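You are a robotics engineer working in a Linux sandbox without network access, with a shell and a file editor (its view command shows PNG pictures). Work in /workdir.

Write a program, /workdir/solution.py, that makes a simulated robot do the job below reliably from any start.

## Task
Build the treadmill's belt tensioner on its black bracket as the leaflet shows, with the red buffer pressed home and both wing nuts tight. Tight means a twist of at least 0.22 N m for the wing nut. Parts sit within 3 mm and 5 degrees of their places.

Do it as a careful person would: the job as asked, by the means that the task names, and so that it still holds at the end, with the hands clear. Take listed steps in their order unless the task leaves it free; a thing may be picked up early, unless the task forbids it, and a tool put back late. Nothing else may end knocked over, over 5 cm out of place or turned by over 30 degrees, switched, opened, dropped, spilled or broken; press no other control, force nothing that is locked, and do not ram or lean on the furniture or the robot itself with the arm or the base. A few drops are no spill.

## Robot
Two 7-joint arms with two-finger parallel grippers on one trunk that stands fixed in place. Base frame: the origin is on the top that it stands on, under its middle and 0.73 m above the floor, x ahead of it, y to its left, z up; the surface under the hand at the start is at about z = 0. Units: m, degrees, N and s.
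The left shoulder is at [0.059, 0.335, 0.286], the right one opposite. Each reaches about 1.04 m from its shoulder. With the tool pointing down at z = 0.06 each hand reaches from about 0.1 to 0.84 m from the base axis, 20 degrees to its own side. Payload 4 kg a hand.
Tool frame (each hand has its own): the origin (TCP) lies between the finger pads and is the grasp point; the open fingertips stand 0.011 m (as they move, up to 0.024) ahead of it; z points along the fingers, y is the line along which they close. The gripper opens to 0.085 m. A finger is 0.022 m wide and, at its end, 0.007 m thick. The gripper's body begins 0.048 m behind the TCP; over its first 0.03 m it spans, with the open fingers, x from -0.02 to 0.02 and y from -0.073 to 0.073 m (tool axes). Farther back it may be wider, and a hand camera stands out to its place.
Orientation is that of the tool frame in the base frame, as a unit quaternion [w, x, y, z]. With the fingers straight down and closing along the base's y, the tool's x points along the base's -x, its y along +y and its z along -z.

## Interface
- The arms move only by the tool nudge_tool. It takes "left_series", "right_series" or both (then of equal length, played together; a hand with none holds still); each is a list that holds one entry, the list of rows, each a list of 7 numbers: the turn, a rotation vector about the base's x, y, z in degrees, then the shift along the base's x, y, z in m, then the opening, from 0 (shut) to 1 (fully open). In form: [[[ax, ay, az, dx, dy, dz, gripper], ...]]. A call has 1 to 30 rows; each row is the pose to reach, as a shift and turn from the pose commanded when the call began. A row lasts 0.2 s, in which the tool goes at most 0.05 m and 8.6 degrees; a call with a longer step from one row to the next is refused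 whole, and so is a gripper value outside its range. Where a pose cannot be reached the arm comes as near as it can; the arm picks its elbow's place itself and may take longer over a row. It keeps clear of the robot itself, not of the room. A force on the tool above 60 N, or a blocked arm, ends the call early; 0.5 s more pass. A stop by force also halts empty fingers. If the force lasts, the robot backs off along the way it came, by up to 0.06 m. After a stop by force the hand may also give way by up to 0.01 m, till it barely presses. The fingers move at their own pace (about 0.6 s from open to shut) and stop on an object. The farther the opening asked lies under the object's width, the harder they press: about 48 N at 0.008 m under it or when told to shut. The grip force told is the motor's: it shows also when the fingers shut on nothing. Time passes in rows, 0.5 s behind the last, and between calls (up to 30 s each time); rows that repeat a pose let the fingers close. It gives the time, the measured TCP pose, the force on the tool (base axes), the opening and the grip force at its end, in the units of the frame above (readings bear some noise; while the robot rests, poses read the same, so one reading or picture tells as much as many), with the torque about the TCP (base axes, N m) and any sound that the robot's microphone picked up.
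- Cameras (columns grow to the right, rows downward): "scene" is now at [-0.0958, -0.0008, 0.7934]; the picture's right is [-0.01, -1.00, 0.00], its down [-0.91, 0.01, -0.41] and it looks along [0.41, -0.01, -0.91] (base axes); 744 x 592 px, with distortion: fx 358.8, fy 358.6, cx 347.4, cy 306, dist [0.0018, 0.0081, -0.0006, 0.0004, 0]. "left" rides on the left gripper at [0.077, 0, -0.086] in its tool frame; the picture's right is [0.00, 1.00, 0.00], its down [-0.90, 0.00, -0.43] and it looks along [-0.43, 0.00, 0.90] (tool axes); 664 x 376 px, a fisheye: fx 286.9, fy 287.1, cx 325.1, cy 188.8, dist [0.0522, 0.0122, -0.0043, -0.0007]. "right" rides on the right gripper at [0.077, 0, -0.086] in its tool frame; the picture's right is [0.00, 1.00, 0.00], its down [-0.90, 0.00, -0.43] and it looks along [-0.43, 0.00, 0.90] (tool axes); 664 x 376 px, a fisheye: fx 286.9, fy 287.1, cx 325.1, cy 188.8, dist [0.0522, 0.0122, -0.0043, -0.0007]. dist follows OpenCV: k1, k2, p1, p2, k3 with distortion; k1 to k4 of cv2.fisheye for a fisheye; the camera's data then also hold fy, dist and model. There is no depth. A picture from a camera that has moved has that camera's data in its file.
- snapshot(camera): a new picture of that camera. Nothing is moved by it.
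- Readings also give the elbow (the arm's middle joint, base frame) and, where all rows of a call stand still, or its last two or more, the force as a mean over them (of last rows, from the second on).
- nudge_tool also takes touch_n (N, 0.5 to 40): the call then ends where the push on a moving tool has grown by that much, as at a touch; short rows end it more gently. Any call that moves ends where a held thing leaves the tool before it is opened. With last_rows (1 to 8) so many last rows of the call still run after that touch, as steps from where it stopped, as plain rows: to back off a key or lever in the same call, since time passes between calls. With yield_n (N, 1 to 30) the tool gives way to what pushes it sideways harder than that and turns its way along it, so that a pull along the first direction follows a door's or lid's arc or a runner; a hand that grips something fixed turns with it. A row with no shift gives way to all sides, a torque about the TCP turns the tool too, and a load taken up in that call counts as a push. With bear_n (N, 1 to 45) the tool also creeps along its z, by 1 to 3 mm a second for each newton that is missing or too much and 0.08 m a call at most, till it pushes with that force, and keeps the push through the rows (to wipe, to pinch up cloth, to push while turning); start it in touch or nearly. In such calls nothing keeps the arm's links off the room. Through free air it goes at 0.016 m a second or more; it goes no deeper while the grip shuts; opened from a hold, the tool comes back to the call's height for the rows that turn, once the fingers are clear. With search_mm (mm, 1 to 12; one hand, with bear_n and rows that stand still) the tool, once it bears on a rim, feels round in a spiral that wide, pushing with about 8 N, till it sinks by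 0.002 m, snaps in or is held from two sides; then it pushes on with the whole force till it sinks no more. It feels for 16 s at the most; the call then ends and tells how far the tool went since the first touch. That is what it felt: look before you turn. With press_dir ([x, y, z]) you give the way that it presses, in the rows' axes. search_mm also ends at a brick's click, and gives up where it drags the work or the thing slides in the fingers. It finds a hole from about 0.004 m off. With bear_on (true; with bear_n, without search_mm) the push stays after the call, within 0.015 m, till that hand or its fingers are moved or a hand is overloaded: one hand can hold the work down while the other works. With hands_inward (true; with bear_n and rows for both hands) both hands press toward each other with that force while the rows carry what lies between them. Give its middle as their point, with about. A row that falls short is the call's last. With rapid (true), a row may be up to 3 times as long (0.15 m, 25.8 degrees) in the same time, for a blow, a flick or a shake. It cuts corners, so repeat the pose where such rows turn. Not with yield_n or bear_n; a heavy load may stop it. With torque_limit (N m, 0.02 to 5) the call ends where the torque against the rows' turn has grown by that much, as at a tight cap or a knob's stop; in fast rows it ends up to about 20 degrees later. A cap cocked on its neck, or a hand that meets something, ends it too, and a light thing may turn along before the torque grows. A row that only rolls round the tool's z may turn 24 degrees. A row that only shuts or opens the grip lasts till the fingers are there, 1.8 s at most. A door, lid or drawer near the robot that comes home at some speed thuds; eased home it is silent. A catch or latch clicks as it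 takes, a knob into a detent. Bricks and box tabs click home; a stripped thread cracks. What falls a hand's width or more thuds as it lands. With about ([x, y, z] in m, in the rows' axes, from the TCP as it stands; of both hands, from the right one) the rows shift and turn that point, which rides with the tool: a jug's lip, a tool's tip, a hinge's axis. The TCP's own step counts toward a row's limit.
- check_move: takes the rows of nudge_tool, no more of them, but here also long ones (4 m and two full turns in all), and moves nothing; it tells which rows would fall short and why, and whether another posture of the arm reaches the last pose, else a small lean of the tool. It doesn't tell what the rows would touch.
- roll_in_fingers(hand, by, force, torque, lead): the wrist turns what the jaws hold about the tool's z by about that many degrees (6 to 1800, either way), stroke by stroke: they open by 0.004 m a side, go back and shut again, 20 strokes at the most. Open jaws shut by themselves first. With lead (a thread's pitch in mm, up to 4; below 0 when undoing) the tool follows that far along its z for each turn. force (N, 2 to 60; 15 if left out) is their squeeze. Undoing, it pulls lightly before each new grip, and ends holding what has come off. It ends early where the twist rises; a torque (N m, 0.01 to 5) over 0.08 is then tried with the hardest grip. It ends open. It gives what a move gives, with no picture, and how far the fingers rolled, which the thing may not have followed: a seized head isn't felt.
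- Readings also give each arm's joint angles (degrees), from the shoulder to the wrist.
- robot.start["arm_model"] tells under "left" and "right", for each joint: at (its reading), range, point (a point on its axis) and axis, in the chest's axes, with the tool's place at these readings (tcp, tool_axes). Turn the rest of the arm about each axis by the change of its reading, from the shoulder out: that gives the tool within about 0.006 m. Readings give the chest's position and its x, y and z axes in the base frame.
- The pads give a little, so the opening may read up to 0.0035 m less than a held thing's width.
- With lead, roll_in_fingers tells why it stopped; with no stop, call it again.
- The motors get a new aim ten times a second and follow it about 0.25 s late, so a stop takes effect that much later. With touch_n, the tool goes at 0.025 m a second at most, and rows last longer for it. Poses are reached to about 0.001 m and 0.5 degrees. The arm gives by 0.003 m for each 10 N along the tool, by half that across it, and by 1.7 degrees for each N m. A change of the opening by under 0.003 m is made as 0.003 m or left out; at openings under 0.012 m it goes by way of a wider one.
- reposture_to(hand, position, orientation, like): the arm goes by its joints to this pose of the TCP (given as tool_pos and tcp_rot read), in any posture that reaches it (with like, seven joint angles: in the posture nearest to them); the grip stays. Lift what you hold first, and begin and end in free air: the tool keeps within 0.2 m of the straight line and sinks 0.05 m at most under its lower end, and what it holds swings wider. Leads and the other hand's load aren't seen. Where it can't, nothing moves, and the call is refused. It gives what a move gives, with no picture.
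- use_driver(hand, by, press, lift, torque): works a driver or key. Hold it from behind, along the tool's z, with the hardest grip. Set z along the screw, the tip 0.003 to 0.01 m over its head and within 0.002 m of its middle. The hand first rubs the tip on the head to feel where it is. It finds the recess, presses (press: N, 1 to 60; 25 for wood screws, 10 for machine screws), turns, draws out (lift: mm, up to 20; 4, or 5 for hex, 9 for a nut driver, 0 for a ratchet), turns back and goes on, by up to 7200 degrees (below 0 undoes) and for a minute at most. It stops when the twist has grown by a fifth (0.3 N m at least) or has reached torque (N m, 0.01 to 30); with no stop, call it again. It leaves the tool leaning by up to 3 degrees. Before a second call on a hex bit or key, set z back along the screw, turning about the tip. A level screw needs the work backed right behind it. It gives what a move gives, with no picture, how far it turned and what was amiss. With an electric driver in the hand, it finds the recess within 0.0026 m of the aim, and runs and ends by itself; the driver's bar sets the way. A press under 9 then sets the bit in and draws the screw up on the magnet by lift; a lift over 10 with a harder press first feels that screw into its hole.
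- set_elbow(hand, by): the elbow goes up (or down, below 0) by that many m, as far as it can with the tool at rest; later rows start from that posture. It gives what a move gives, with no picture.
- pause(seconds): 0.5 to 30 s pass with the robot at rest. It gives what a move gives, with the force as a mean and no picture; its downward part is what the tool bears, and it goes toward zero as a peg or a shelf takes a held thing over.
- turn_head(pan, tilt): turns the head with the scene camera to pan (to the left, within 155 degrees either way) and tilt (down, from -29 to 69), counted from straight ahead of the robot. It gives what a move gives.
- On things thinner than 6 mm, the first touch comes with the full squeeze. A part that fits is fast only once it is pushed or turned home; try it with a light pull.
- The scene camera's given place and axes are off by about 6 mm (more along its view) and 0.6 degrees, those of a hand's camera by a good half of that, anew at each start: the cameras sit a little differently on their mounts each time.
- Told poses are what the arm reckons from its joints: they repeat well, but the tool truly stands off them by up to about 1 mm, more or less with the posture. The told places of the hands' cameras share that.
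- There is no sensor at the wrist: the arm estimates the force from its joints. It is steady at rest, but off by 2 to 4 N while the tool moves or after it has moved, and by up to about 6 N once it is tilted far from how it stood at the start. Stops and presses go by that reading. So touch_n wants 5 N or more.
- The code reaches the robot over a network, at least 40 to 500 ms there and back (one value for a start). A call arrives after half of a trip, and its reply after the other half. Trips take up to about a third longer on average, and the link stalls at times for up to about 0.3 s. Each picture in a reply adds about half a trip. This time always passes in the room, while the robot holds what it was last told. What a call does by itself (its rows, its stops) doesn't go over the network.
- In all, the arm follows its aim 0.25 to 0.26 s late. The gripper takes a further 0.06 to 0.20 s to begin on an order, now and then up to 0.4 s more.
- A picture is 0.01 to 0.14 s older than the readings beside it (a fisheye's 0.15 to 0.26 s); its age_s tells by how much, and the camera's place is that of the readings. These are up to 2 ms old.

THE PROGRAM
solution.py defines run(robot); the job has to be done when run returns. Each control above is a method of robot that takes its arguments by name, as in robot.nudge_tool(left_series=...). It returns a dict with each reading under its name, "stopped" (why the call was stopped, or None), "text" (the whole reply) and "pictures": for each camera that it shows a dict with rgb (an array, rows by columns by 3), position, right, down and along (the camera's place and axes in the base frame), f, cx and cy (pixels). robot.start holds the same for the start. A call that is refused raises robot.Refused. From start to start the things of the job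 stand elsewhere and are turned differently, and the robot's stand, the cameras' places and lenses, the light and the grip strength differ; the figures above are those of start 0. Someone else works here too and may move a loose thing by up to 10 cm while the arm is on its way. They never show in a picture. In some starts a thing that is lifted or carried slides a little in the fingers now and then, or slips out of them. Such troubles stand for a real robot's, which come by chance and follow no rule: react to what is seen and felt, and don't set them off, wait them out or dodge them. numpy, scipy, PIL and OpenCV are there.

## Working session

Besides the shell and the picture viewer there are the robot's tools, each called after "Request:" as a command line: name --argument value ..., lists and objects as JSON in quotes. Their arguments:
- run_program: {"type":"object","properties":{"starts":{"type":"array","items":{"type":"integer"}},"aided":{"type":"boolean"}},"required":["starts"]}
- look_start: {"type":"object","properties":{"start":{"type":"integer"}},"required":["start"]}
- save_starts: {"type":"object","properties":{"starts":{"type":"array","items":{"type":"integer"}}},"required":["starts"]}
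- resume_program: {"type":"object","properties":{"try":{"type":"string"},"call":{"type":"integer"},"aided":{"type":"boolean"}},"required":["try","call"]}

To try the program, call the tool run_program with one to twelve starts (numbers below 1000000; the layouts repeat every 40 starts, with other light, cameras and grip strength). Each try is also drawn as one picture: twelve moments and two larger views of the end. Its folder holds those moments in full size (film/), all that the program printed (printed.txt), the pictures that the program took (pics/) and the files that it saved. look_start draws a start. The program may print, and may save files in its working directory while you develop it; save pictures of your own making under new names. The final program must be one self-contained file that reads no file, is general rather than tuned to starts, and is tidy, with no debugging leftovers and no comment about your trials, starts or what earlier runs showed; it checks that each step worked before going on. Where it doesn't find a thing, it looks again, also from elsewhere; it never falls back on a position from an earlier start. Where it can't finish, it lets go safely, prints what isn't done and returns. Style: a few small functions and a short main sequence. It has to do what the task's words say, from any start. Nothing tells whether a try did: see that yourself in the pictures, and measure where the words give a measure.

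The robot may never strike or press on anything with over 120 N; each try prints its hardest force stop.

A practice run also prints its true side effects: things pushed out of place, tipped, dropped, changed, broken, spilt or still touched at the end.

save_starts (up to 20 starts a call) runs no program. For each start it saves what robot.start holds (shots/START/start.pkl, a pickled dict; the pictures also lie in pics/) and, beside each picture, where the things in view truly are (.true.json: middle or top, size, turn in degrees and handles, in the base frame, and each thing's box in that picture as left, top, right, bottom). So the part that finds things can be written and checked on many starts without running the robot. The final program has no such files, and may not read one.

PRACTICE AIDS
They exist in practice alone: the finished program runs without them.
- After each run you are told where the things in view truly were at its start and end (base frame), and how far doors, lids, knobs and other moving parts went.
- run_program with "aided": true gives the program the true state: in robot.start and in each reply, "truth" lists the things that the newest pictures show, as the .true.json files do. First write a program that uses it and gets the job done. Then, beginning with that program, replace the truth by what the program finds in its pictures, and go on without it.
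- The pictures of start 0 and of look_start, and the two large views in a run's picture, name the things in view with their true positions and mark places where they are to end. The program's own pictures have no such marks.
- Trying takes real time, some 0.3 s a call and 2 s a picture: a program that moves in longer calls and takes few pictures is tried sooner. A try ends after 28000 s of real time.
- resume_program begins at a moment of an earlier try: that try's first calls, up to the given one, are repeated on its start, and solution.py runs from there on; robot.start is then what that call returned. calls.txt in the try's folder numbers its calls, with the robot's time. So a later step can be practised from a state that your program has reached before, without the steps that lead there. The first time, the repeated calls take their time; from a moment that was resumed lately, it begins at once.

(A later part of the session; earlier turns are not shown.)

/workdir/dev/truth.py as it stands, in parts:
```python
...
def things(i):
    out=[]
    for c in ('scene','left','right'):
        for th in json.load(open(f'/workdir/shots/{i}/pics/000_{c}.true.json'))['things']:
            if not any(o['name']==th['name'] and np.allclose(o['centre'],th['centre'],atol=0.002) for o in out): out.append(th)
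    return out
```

View /tmp/a.png

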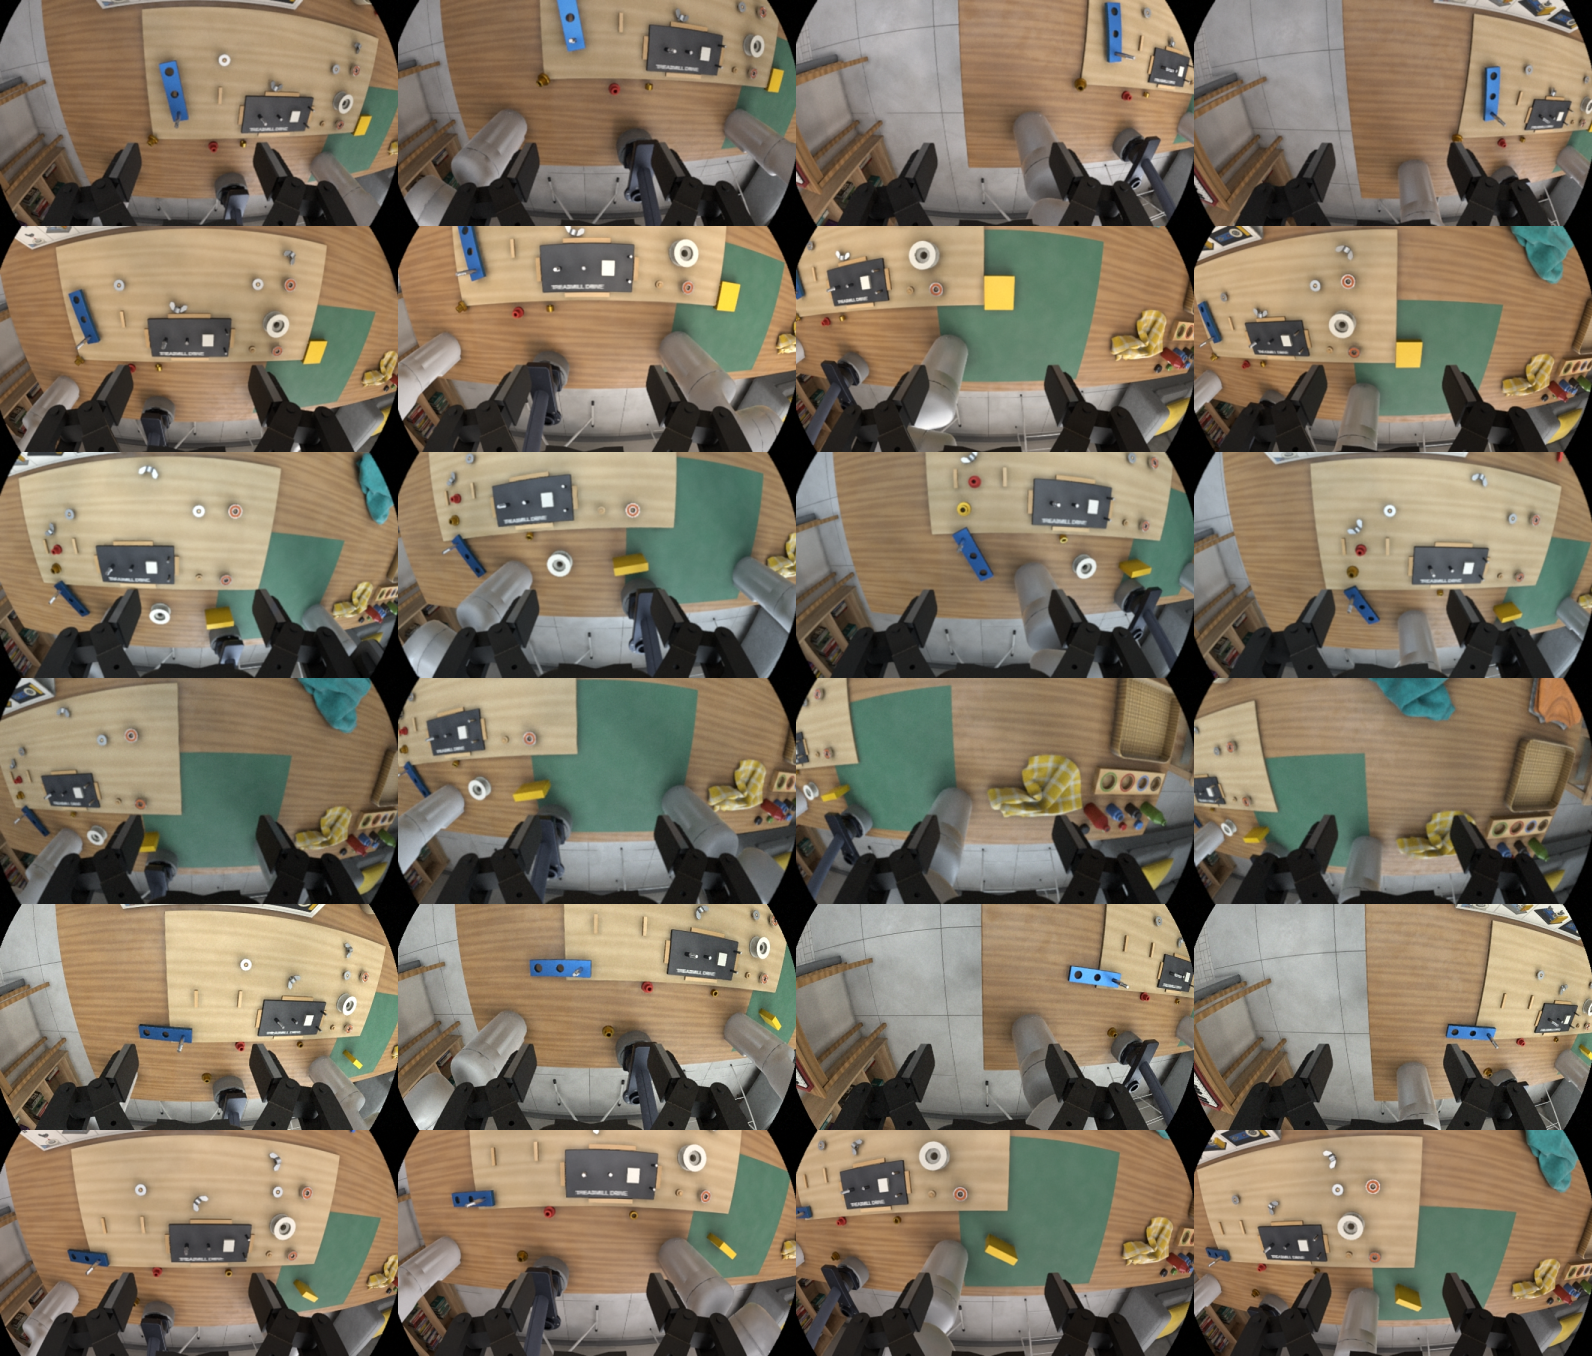

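```bash
cd /workdir; ls; ls src dev runs; wc -l src/*.py dev/*.py
```

```text
__pycache__
dev
pics
runs
shots
solution.py
src
start0
dev:
004_start0.npy
005_start2.npy
base.py
build.sh
cal1.py
cal2.py
cal3.py
cal4.py
core.py
dims.py
dims2.py
dims3.py
t_motion.py
t_survey.py
truth.py
vis.py

runs:
003_start0
004_start0
005_start2
006_start0
006_start40
007_start14
007_start23
007_start39

src:
a_geom.py
b_shapes.py
d_view.py
f_hand.py
   82 src/a_geom.py
   92 src/b_shapes.py
   33 src/d_view.py
  105 src/f_hand.py
   34 dev/base.py
   27 dev/cal1.py
   34 dev/cal2.py
   15 dev/cal3.py
   32 dev/cal4.py
  314 dev/core.py
   19 dev/dims.py
   41 dev/dims2.py
   30 dev/dims3.py
   37 dev/t_motion.py
   15 dev/t_survey.py
    7 dev/truth.py
   77 dev/vis.py
  994 total
```

```bash
cd /workdir; cat src/*.py; cat dev/build.sh dev/t_survey.py
```

```text
"""Builds the treadmill's belt tensioner on its bracket, in the order of the leaflet.

Lengths are in mm and angles in degrees; a pose is a 4 x 4 matrix in the base frame. Parts are found by
fitting their shapes to the pictures of the hand cameras.
"""
from itertools import product

import cv2
import numpy as np
from scipy import ndimage
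from scipy.spatial.transform import Rotation


class Trouble(Exception):
    """A step did not work out."""


# ------------------------------------------------------------------------------------------------ poses

def pose(shift=(0, 0, 0), turn=(0, 0, 0)):
    """The pose made of a shift and a rotation vector."""
    T = np.eye(4)
    T[:3, :3], T[:3, 3] = cv2.Rodrigues(np.radians(np.array(turn, float)))[0], shift
    return T


def rot_x(angle):
    return pose(turn=(angle, 0, 0))


def rot_y(angle):
    return pose(turn=(0, angle, 0))


def rot_z(angle):
    return pose(turn=(0, 0, angle))


def lifted(T, height):
    return pose((0, 0, height)) @ T


def placed(T, position):
    """The pose turned like T that stands at the given position."""
    T = T.copy()
    T[:3, 3] = position
    return T


def apply(T, points):
    return np.asarray(points, float) @ T[:3, :3].T + T[:3, 3]


def unit(v):
    return v / (np.linalg.norm(v, axis=-1, keepdims=True) + 1e-9)


def angle_between(a, b):
    return np.degrees(np.arccos(np.clip((unit(a) * unit(b)).sum(-1), -1, 1)))


def turn_of(R):
    return Rotation.from_matrix(R[:3, :3]).as_rotvec(degrees=True)


def heading(v):
    return np.degrees(np.arctan2(v[1], v[0]))


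def wrap(angle):
    return (angle + 180) % 360 - 180


def swing(a, b):
    """The shortest rotation vector that takes direction a to direction b."""
    return unit(np.cross(a, b)) * angle_between(a, b)


inv = np.linalg.inv
UP = np.array([0.0, 0.0, 1.0])
DOWN = rot_y(180)

# ----------------------------------------------------------------------------------------------- shapes

def line(a, b, spacing):
    """Points along a straight edge, and their tangents."""
    count = max(2, int(np.linalg.norm(np.subtract(b, a)) / spacing))
    along = np.subtract(b, a, dtype=float)
    return a + (np.arange(count)[:, None] + 0.5) / count * along, np.tile(unit(along), (count, 1))


def circle(radius, z, spacing):
    angles = np.linspace(0, 2 * np.pi, max(12, int(2 * np.pi * radius / spacing)), endpoint=False)
    c, s = np.cos(angles), np.sin(angles)
    return np.c_[radius * c, radius * s, z + 0 * c], np.c_[-s, c, 0 * c]


def joined(edges, frame=np.eye(4)):
    points, tangents = (np.vstack(part) for part in zip(*edges))
    return apply(frame, points), tangents @ frame[:3, :3].T


class Cylinder:
    def __init__(self, radius, z0, z1, x=0, y=0):
        self.radius, self.z0, self.z1, self.frame = radius, z0, z1, pose((x, y, 0))
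        self.corners = joined([circle(radius, z, radius / 4) for z in (z0, z1)], self.frame)[0]

    def distance(self, points):
        p = points - self.frame[:3, 3]
        return np.maximum(np.hypot(p[..., 0], p[..., 1]) - self.radius,
                          np.maximum(self.z0 - p[..., 2], p[..., 2] - self.z1))

    def edges(self, eye, spacing):
        """Both rims, and the two lines that bound the mantle as seen from the eye."""
        edges = [circle(self.radius, z, spacing) for z in (self.z0, self.z1)]
        x, y, _ = eye - self.frame[:3, 3]
        if np.hypot(x, y) > self.radius:
            for side in (-1, 1):
                angle = np.arctan2(y, x) + side * np.arccos(self.radius / np.hypot(x, y))
                foot = self.radius * np.array([np.cos(angle), np.sin(angle), 0])
                edges.append(line(foot + self.z0 * UP, foot + self.z1 * UP, spacing))
        return joined(edges, self.frame)


class Prism:
    """A convex outline, given counterclockwise, drawn out from z0 to z1 of a frame."""

    def __init__(self, outline, z0, z1, frame=np.eye(4)):
        self.low, self.high = (apply(frame, [(x, y, z) for x, y in outline]) for z in (z0, z1))
        self.corners = np.vstack([self.low, self.high])
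        up = frame[:3, 2]
        self.normals = np.vstack([unit(np.cross(np.roll(self.low, -1, 0) - self.low, up)), -up, up])
        self.offsets = (self.normals * np.vstack([self.low, self.low[0], self.high[0]])).sum(1)

    def distance(self, points):
        return (points @ self.normals.T - self.offsets).max(-1)

    def edges(self, eye, spacing):
        ends = [*zip(self.low, np.roll(self.low, -1, 0)), *zip(self.high, np.roll(self.high, -1, 0))]
        if len(self.low) == 4:
            ends += zip(self.low, self.high)
        return joined([line(a, b, spacing) for a, b in ends])


def box(x0, x1, y0, y1, z0, z1, frame=np.eye(4)):
    return Prism([(x0, y0), (x1, y0), (x1, y1), (x0, y1)], z0, z1, frame)


class Shape:
    """Solids less their bores; marks are circles (radius, z) that show on the surface."""

    def __init__(self, solids, bores=(), marks=(), spacing=1.5):
        self.solids, self.bores, self.marks, self.spacing = solids, bores, marks, spacing
        self.corners = np.vstack([solid.corners for solid in solids])
        self.middle = (self.corners.min(0) + self.corners.max(0)) / 2
        self.radius = np.linalg.norm(self.corners - self.middle, axis=1).max()

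    def distance(self, points):
        distance = np.min([solid.distance(points) for solid in self.solids], 0)
        return np.max([distance] + [-bore.distance(points) for bore in self.bores], 0)

    def hides(self, points, eye):
        """Which of the points cannot be seen from the eye."""
        steps = np.geomspace(1, 2 * self.radius, 28)[:, None, None]
        return self.distance(points + steps * unit(eye - points)).min(0) < -0.15

    def edges(self, eye):
        """The points of the edges that can be seen from the eye, and their tangents."""
        points, tangents = joined([solid.edges(eye, self.spacing) for solid in (*self.solids, *self.bores)]
                                  + [circle(radius, z, self.spacing) for radius, z in self.marks])
        keep = np.abs(self.distance(points)) < 0.3
        keep[keep] = ~self.hides(points[keep], eye)
        return points[keep], tangents[keep]

# --------------------------------------------------------------------------------------------- pictures

MOUNT = pose((76.8, 0, -85.6), (0, -25.48, 0)) @ rot_z(90)


def fingertip(gap):
    """How far the fingertips stand ahead of the TCP."""
    return np.sqrt(57.1 ** 2 - (gap / 2 - 4.9) ** 2) - 32.7


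class View:
    """A picture of a hand's fisheye camera, with the pose and the opening of that hand."""

    def __init__(self, picture, gap, mount=MOUNT):
        told = pose(np.multiply(picture["position"], 1000))
        told[:3, :3] = Rotation.from_matrix(np.c_[picture["right"], picture["down"], picture["along"]]).as_matrix()
        self.tool, self.gap = told @ inv(MOUNT), gap
        self.camera = self.tool @ mount
        self.rgb = picture["rgb"].astype(np.float32) / 255
        self.focal = np.array([picture["f"], picture["fy"]])
        self.centre = np.array([picture["cx"], picture["cy"]])
        self.bend = np.r_[picture["dist"][::-1], 1]

    @property
    def eye(self):
        return self.camera[:3, 3]

    def project(self, points):
        p = (points - self.eye) @ self.camera[:3, :3]
        off = np.hypot(p[..., 0], p[..., 1]) + 1e-9
        angle = np.minimum(np.arctan2(off, p[..., 2]), 1.5)
        return p[..., :2] * (angle * np.polyval(self.bend, angle ** 2) / off)[..., None] * self.focal + self.centre

# ------------------------------------------------------------------------------------------------ hands

OPEN = 85.3
UPPER_ARM, FOREARM, WRIST = 421.0, 314.0, 309.5


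def between(a, b, share):
    return placed(pose(turn=share * turn_of(b @ inv(a))) @ a, a[:3, 3] + share * (b[:3, 3] - a[:3, 3]))


def lean_and_yaw(tool):
    lean = swing(-UP, tool[:3, 2])
    return lean, heading(-(pose(turn=-lean) @ tool)[:2, 0])


class Hand:
    """One arm with its gripper and camera. It keeps track of the pose that was commanded last."""

    def __init__(self, robot, name):
        self.robot, self.name = robot, name
        self.side = 1 if name == "left" else -1
        self.shoulder = 1000 * np.add(robot.start["chest position"], robot.start["arm_model"][name]["point"][1])
        self.mount, self.opening = MOUNT, OPEN
        self.read(robot.start)
        self.aim, self.readings = self.pose, 1

    def read(self, reply):
        w, x, y, z = reply[self.name + "_tcp_rot"]
        self.pose = pose(np.multiply(reply[self.name + "_tool_pos"], 1000),
                         Rotation.from_quat([x, y, z, w]).as_rotvec(degrees=True))
        self.force = np.array(reply[self.name + "_contact_force"])
        self.torque = np.array(reply[self.name + "_wrist_torque"])
        self.gap = 1000 * reply[self.name + "_finger_gap"]
        self.joints = np.array(reply[self.name + "_joint angles"])
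        self.reply = reply

    def series(self, poses):
        """The rows for a run of poses, counted from the aim."""
        rows, last = [], np.zeros(3)
        for T in poses:
            turn = turn_of(T @ inv(self.aim))
            last = turn - 360 * unit(turn) if np.linalg.norm(turn - last) > 180 else turn
            rows.append(np.r_[last, (T - self.aim)[:3, 3] / 1000, self.opening / OPEN].tolist())
        return {self.name + "_series": [rows]}

    def play(self, poses, **options):
        """Goes through the poses, a row each. Tells why it stopped short, if it did."""
        for first in range(0, len(poses), 30):
            part = poses[first:first + 30]
            self.read(self.robot.nudge_tool(**self.series(part), **options))
            astray = np.linalg.norm((self.pose - part[-1])[:3, 3]) > 3
            if self.reply["stopped"] or astray or "bear_n" in options:
                self.aim, self.readings = self.pose, 0
            else:
                self.readings += 1
                self.aim = between(part[-1], self.pose, 1 / min(self.readings, 12))
            if self.reply["stopped"]:
                return self.reply["stopped"]
        return None

    def move(self, *goals, step=48, rest=0, opening=None, **options):
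        """Goes straight from goal to goal, by at most a step in each row, and rests there for some rows."""
        self.opening = self.opening if opening is None else float(np.clip(opening, 0, OPEN))
        poses = []
        for a, b in zip((self.aim, *goals), goals):
            count = 1 + int(max(np.linalg.norm((b - a)[:3, 3]) / step, np.linalg.norm(turn_of(b @ inv(a))) / 8.4))
            poses += [between(a, b, (k + 1) / count) for k in range(count)]
        return self.play(poses + poses[-1:] * rest, **options)

    def look(self):
        return View(self.robot.snapshot(camera=self.name)["pictures"][self.name], self.gap, self.mount)

    def posture(self, tools):
        """With the elbow up: the wrist's distance from the shoulder, its bend and its roll."""
        ahead, outward = tools[..., :3, 2], tools[..., :3, 0]
        span = tools[..., :3, 3] - WRIST * ahead - self.shoulder
        length = np.linalg.norm(span, axis=-1, keepdims=True)
        along = unit(span)
        to_elbow = (UPPER_ARM ** 2 - FOREARM ** 2 + length ** 2) / (2 * length)
        rise = np.sqrt(np.maximum(UPPER_ARM ** 2 - to_elbow ** 2, 0))
        forearm = unit(span - to_elbow * along - rise * unit(UP - along * along[..., 2:]))
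        roll = np.arctan2((np.cross(forearm, outward) * ahead).sum(-1), (forearm * outward).sum(-1))
        return length[..., 0], angle_between(forearm, ahead), np.degrees(roll)

    def route(self, start, goal, height, spin=0):
        """Poses that lead up to a height, round the arm's own foot and down to the goal."""
        ends = [lifted(T, max(0, height - T[2, 3])) for T in (start, goal)]
        (lean0, yaw0), (lean1, yaw1) = (lean_and_yaw(T) for T in ends)
        wrists = [apply(T, (0, 0, -WRIST)) - self.shoulder for T in ends]
        roll0, roll1 = self.posture(np.array(ends))[2]
        expected = wrap(heading(wrists[1]) - heading(wrists[0])) - (roll1 - roll0)
        yaw = expected + wrap(yaw1 - yaw0 - expected) + spin
        nearest = min(280, *(np.hypot(*wrist[:2]) for wrist in wrists))
        poses = [ends[0]]
        for share in np.linspace(0, 1, 7)[1:-1]:
            T = pose(turn=lean0 + share * (lean1 - lean0)) @ rot_z(yaw0 + share * yaw) @ DOWN
            wrist = wrists[0] + share * (wrists[1] - wrists[0])
            wrist[:2] *= max(1, nearest / np.hypot(*wrist[:2]))
            x, y, _ = self.shoulder + wrist + WRIST * T[:3, 2]
            poses.append(placed(T, (x, y, ends[0][2, 3] + share * (ends[1][2, 3] - ends[0][2, 3]))))
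        return poses + [ends[1], goal]

    def can_follow(self, poses):
        return "short" not in self.robot.check_move(**self.series(poses))["text"]

#!/bin/bash
cd /workdir
python3 - "$@" <<'PY'
import sys, glob
parts = [open(f).read().strip('\n') for f in sorted(glob.glob('src/*.py'))]
core = '\n\n\n'.join(parts) + '\n'
open('dev/core.py', 'w').write(core)
open('solution.py', 'w').write(core + ''.join('\n\n' + open(f'dev/{t}.py').read() for t in sys.argv[1:]))
PY
python3 -m py_compile solution.py && wc -l solution.py
import pickle
def run(robot):
    log = []
    for name in ('left', 'right'):
        h = Hand(robot, name)
        for x, y in ((350, 110), (190, 110), (200, 430), (350, 400)):
            T = pose((x, h.side * y, 290)) @ rot_z(180) @ DOWN
            r = h.route(h.aim, T, 200)
            if not h.can_follow(r): print(name, x, y, robot.check_move(**h.series(r))['text'][:200])
            h.move(*r, rest=2)
            p = robot.snapshot(camera=name)['pictures'][name]; log.append((name, p, h.gap))
            if np.linalg.norm((h.pose - T)[:3, 3]) > 2: print('off', name, x, y)
        T = pose((80, h.side * 640, 350)) @ rot_z(180 + 60 * h.side) @ DOWN
        h.move(*h.route(h.aim, T, 200))
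    pickle.dump(log, open('survey.pkl', 'wb'))
```

```bash
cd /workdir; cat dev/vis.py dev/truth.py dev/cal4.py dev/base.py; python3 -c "
import sys; sys.path.insert(0,'dev')
from truth import things
import json
t=things(14)
print(type(t)); 
for k in (t if isinstance(t,list) else t.items()): print(k)
"; ls runs/007_start23; tail -20 runs/007_start23/calls.txt | cut -c1-200
```

```text
import numpy as np, cv2, pickle
from scipy.spatial.transform import Rotation as Rot
from scipy.ndimage import map_coordinates
from scipy.optimize import least_squares
def rv(v): return Rot.from_rotvec(v).as_matrix()
def quat_R(q): return Rot.from_quat([q[1], q[2], q[3], q[0]]).as_matrix()
class View:
    def __init__(s, pic, err=np.zeros(6), gamma=1.0):
        s.pic = pic; s.rgb = pic['rgb']
        s.img = (pic['rgb'].astype(np.float32) / 255) ** gamma
        R = np.array([pic['right'], pic['down'], pic['along']], float).T
        u, _, vt = np.linalg.svd(R); s.R0 = u @ vt; s.p0 = np.array(pic['position'], float) * 1000
        s.k = np.array(pic['dist']); s.set(err)
    def set(s, err, intr=(0,0,0)):
        s.R = s.R0 @ rv(np.radians(err[3:6])); s.p = s.p0 + s.R0 @ err[:3]
        s.f = np.array([s.pic['f'], s.pic['fy']]) + intr[0]; s.c = np.array([s.pic['cx'] + intr[1], s.pic['cy'] + intr[2]])
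    def project(s, P):
        q = (P - s.p) @ s.R
        r = np.hypot(q[..., 0], q[..., 1]) + 1e-9; th = np.arctan2(r, q[..., 2]); t2 = th * th
        d = th * (1 + t2 * (s.k[0] + t2 * (s.k[1] + t2 * (s.k[2] + t2 * s.k[3]))))
        return q[..., :2] * (d / r)[..., None] * s.f + s.c
    def ray(s, uv):
        m = (np.array(uv, float) - s.c) / s.f; d = np.linalg.norm(m, axis=-1) + 1e-12; th = d.copy()
        for _ in range(8):
            t2 = th * th; th = d / (1 + t2 * (s.k[0] + t2 * (s.k[1] + t2 * (s.k[2] + t2 * s.k[3]))))
        return np.concatenate([m * (np.sin(th) / d)[..., None], np.cos(th)[..., None]], -1) @ s.R.T
    def edges(s, P, T, w):
        uv = s.project(P); t = s.project(P + 0.2 * T) - uv; t /= np.linalg.norm(t, axis=1)[:, None] + 1e-9
        n = np.c_[-t[:, 1], t[:, 0]]
        o = np.arange(-w - 1.5, w + 1.51, 0.5)
        prof = 0
        for a in (-1, 0, 1):
            g = uv[:, None] + n[:, None] * o[None, :, None] + a * t[:, None]
            prof = prof + cv2.remap(s.img, g[..., 0].astype(np.float32), g[..., 1].astype(np.float32), cv2.INTER_CUBIC, borderMode=cv2.BORDER_REPLICATE)
        d = np.linalg.norm(prof[:, 4:] + prof[:, 3:-1] - prof[:, 1:-3] - prof[:, :-4], axis=2) / 6; o = o[2:-2]
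        pk = (d[:, 1:-1] >= d[:, :-2]) & (d[:, 1:-1] >= d[:, 2:])
        sc = d[:, 1:-1] * pk * np.exp(-0.5 * (o[1:-1] / (0.6 * w)) ** 2)
        i = sc.argmax(1) + 1; j = np.arange(len(i)); a, b, c = d[j, i - 1], d[j, i], d[j, i + 1]
        off = o[i] + 0.25 * (a - c) / np.minimum(a - 2 * b + c, -1e-6)
        ok = (sc.max(1) > 0.02) & (uv[:, 0] > 4) & (uv[:, 0] < 660) & (uv[:, 1] > 4) & (uv[:, 1] < 372)
        return uv + n * off[:, None], n, b * ok
def seg(a, b, n):
    a, b = np.array(a, float), np.array(b, float); t = (np.arange(n) + 0.5) / n
    return a + t[:, None] * (b - a), np.tile((b - a) / np.linalg.norm(b - a), (n, 1))
def circ(c, r, n):
    a = np.arange(n) * 2 * np.pi / n
    return np.array(c, float) + r * np.c_[np.cos(a), np.sin(a), 0 * a], np.c_[-np.sin(a), np.cos(a), 0 * a]
def cat(l): return np.vstack([a for a, b in l]), np.vstack([b for a, b in l])
def load(run, err=np.zeros(6), gamma=1.0):
    L = pickle.load(open(f'/workdir/runs/{run}/log.pkl', 'rb'))
    V = [View(l[2]['pictures'][l[0]], err, gamma) for l in L]
    for v, l in zip(V, L): v.tp = np.array(l[3][l[0] + '_tool_pos']) * 1000; v.tR = quat_R(l[3][l[0] + '_tcp_rot']); v.gap = l[3][l[0] + '_finger_gap'] * 1000
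    return V
def fit(views, model, x0, widths, setup=None, prior=None, keep=None):
    x = np.array(x0, float)
    for w in widths:
        obs = []
        for k, v in enumerate(views):
            if setup: setup(x, v, k)
            P, T = model(x, v); q, n, s = v.edges(P, T, w)
            if keep: s = s * keep(x, v, P, q)
            obs.append((q, n, np.minimum(s / 0.15, 1)))
        def res(x):
            r = []
            for k, (v, (q, n, s)) in enumerate(zip(views, obs)):
                if setup: setup(x, v, k)
                r.append(((v.project(model(x, v)[0]) - q) * n).sum(1) * s)
            return np.concatenate(r + ([prior(x)] if prior else []))
        x = least_squares(res, x, loss='cauchy', f_scale=max(0.3, w / 5), max_nfev=15).x
    r = res(x); ws = np.concatenate([o[2] for o in obs])
    return x, np.median(np.abs(r[:len(ws)][ws > 0.5]))
def draw(v, P, c, h, w, s):
    uv = v.project(P); c = np.round(v.project(np.array(c, float))).astype(int)
    im = cv2.getRectSubPix(v.rgb[:, :, ::-1].copy(), (2 * w + 1, 2 * h + 1), (float(c[0]), float(c[1])))
    im = cv2.resize(im, None, fx=s, fy=s, interpolation=cv2.INTER_CUBIC)
    for u in (uv - c + [w + .5, h + .5]) * s - .5: cv2.circle(im, tuple(np.round(u).astype(int)), 1, (255, 0, 255), -1)
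    return im
import json, numpy as np
def things(i):
    out=[]
    for c in ('scene','left','right'):
        for th in json.load(open(f'/workdir/shots/{i}/pics/000_{c}.true.json'))['things']:
            if not any(o['name']==th['name'] and np.allclose(o['centre'],th['centre'],atol=0.002) for o in out): out.append(th)
    return out
from vis import *
np.set_printoptions(suppress=True, precision=2, linewidth=150)
ps, Rs = [], []
for i in range(40):
    s = pickle.load(open(f'../shots/{i}/start.pkl', 'rb'))
    for h in ('left', 'right'):
        v = View(s['pictures'][h]); R = quat_R(s[h + '_tcp_rot'])
        ps.append(R.T @ (v.p0 - np.array(s[h + '_tool_pos']) * 1000)); Rs.append(R.T @ v.R0)
MP = np.mean(ps, 0); MR = Rot.from_matrix(Rs).mean().as_matrix()
print(MP, np.std(ps, 0), MR.T.ravel() * 100, np.degrees(np.arcsin(-MR[0, 2])))
def pads(d, gap):
    xf, xb, y0, y1, y2, zt, zb, zt2, dy = d
    out = []
    for s in (-1, 1):
        a, b, c = s * (gap / 2 + y0), s * (gap / 2 + y1), s * (gap / 2 + y2)
        out += [seg([xf, b, zb + 2], [xf, b, zt - 2], 16), seg([xf, c, zb + 2], [xf, c, zt - 2], 16), seg([xf, b + s * .5, zt], [xf, c - s * .5, zt], 6), seg([xf, b + s * .5, zb], [xf, c - s * .5, zb], 6),
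                seg([xf - 4, a, zt2], [xb + 4, a, zt2], 10), seg([xb, a, zt - 6], [xb, a, zb + 4], 14)]
    return cat(out)
def model(x, v):
    P, T = pads(x[6:], 85.3); R = v.R0 @ MR.T
    return (P - MP) @ R.T + v.p0, T @ R.T
if __name__ == '__main__':
    V = load('004_start0')[14:]
    e0 = np.array([1.0, 3.19, 4.69, -0.1, 0.15, -0.06])
    d0 = np.array([11, -11, 0, 1.5, 7, 9.5, -27, 9.5, 0])
    x, r = fit(V, model, np.r_[e0, d0], (4, 3, 2, 2), lambda x, v, k: v.set(x[:6]), prior=lambda x: np.r_[(x[:6] - e0) * [3, 3, 3, 10, 10, 10], (x[6] + x[7]) * 0.0, x[8] * 10, (x[11] - x[13]) * 10, x[14]])
    print(x, r); d = x[6:]
    for run in ('004_start0', '005_start2'):
      for sl in (slice(0, 7), slice(7, 14), slice(14, 23)):
        V = load(run)[sl]
        x, r = fit(V, lambda x, v: model(np.r_[x, d], v), e0 if '4' in run else [1, 1, 1, 0, 0, 0], (5, 4, 3, 2, 2), lambda x, v, k: v.set(x[:6]), prior=lambda x: x * [.05, .05, .05, .5, .5, .5])
        print(run, x, r)
import numpy as np, cv2, pickle, json
from scipy.spatial.transform import Rotation as Rot

def quat_R(q):
    return Rot.from_quat([q[1], q[2], q[3], q[0]]).as_matrix()
def R_quat(R):
    q = Rot.from_matrix(R).as_quat()
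    return [float(q[3]), float(q[0]), float(q[1]), float(q[2])]
DOWN = np.diag([-1.0, 1.0, -1.0])
def rz(d): return Rot.from_euler('z', d, degrees=True).as_matrix()
def ry(d): return Rot.from_euler('y', d, degrees=True).as_matrix()
def rx(d): return Rot.from_euler('x', d, degrees=True).as_matrix()

class Arm:
    def __init__(s, robot, name):
        s.r = robot; s.n = name; s.last = robot.start
        s.p = np.array(robot.start[name + '_tool_pos'], float)
        s.R = quat_R(robot.start[name + '_tcp_rot']); s.g = 1.0
    def go(s, p=None, R=None, g=None, step=0.04, turn=8.0, hold=0, **kw):
        p = s.p if p is None else np.array(p, float); R = s.R if R is None else R
        g = s.g if g is None else g
        while True:
            rv = Rot.from_matrix(R @ s.R.T).as_rotvec(degrees=True); d = p - s.p
            n = max(1, int(np.ceil(max(np.linalg.norm(d) / step, np.linalg.norm(rv) / turn))))
            m = min(n, 30 - hold)
            rows = [[*(rv * (i + 1) / n), *(d * (i + 1) / n), g] for i in range(m)]
            rows += [rows[-1]] * hold
            out = s.r.nudge_tool(**{s.n + '_series': [[[float(v) for v in r] for r in rows]]}, **kw)
            s.last = out; s.g = g
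            s.p = s.p + d * m / n; s.R = Rot.from_rotvec(rv * m / n, degrees=True).as_matrix() @ s.R
            if out['stopped']:
                s.p = np.array(out[s.n + '_tool_pos']); s.R = quat_R(out[s.n + '_tcp_rot'])
                return out
            if m == n: return out
<class 'list'>
{'name': 'pivot bush', 'centre': [0.178, 0.223, 0.017], 'size': [0.03, 0.03, 0.022], 'yaw': -159.0, 'tilt': 33, 'foot_top_z': [-0.003, 0.036], 'box': [204, 360, 217, 372]}
{'name': 'swing arm', 'centre': [0.31, 0.155, 0.054], 'size': [0.135, 0.036, 0.074], 'yaw': -170.0, 'tilt': 0, 'foot_top_z': [0.017, 0.091], 'box': [199, 293, 235, 336]}
{'name': 'thick washer', 'centre': [0.38, 0.05, 0.019], 'size': [0.025, 0.025, 0.004], 'yaw': -90.0, 'tilt': 0, 'foot_top_z': [0.017, 0.021], 'box': [239, 275, 248, 283]}
{'name': 'axle spacer', 'centre': [0.163, -0.017, 0.008], 'size': [0.018, 0.018, 0.012], 'yaw': 91.0, 'tilt': 90, 'foot_top_z': [-0.003, 0.02], 'box': [291, 329, 299, 335]}
{'name': 'ball bearing', 'centre': [0.22, -0.32, 0.022], 'size': [0.03, 0.03, 0.009], 'yaw': -90.0, 'tilt': 0, 'foot_top_z': [0.017, 0.026], 'box': [372, 263, 383, 273]}
{'name': 'idler pulley', 'centre': [0.292, -0.3, 0.023], 'size': [0.055, 0.055, 0.028], 'yaw': 135.0, 'tilt': 0, 'foot_top_z': [0.009, 0.037], 'box': [352, 242, 370, 263]}
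{'name': 'ball bearing', 'centre': [0.385, -0.32, 0.022], 'size': [0.03, 0.03, 0.009], 'yaw': -90.0, 'tilt': 0, 'foot_top_z': [0.017, 0.026], 'box': [347, 224, 357, 233]}
{'name': 'thick washer', 'centre': [0.38, -0.245, 0.019], 'size': [0.025, 0.025, 0.004], 'yaw': -90.0, 'tilt': 0, 'foot_top_z': [0.017, 0.021], 'box': [327, 236, 336, 243]}
{'name': 'belt guide', 'centre': [0.208, -0.451, 0.009], 'size': [0.018, 0.072, 0.062], 'yaw': -121.0, 'tilt': 90, 'foot_top_z': [0.0, 0.018], 'box': [401, 242, 419, 265]}
{'name': 'stop buffer', 'centre': [0.155, 0.063, 0.012], 'size': [0.026, 0.026, 0.023], 'yaw': 51.0, 'tilt': 0, 'foot_top_z': [0.0, 0.023], 'box': [266, 343, 276, 353]}
{'name': 'wing nut', 'centre': [0.325, -0.076, 0.017], 'size': [0.04, 0.016, 0.02], 'yaw': 70.0, 'tilt': 90, 'foot_top_z': [0.003, 0.03], 'box': [283, 273, 296, 280]}
{'name': 'wing nut', 'centre': [0.447, -0.316, 0.017], 'size': [0.04, 0.016, 0.02], 'yaw': -127.0, 'tilt': 90, 'foot_top_z': [0.003, 0.03], 'box': [335, 212, 347, 221]}
{'name': 'tensioner leaflet', 'centre': [0.6, 0.1, 0.133], 'size': [0.42, 0.193, 0.265], 'yaw': -90.0, 'tilt': 0, 'foot_top_z': [0.0, 0.265], 'box': [57, 123, 277, 285]}
{'name': 'tensioner parts board', 'centre': [0.335, -0.1, 0.011], 'size': [0.64, 0.31, 0.021], 'yaw': -90.0, 'tilt': 0, 'foot_top_z': [0.0, 0.021], 'box': [178, 197, 410, 364]}
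{'name': 'peg tin', 'centre': [0.61, -0.31, 0.02], 'size': [0.096, 0.096, 0.04], 'yaw': -90.0, 'tilt': 0, 'foot_top_z': [0.0, 0.04], 'box': [303, 167, 332, 197]}
{'name': 'peg', 'centre': [0.59, -0.4, 0.008], 'size': [0.072, 0.01, 0.016], 'yaw': -6.0, 'tilt': 0, 'foot_top_z': [0.0, 0.016], 'box': [338, 171, 348, 188]}
calls.txt
film
film.png
pics
printed.txt
solution.py
survey.pkl
7 10.4 s check_move
8 14.3 s nudge_tool
9 14.5 s snapshot
10 14.9 s check_move
11 17.6 s nudge_tool
12 17.9 s snapshot
13 21.5 s nudge_tool
14 21.7 s check_move
15 28.0 s nudge_tool
16 28.3 s snapshot
17 28.6 s check_move
18 31.3 s nudge_tool
19 31.6 s snapshot
20 31.9 s check_move
21 35.8 s nudge_tool
22 36.1 s snapshot
23 36.4 s check_move
24 39.1 s nudge_tool
25 39.4 s snapshot
26 43.0 s nudge_tool
```

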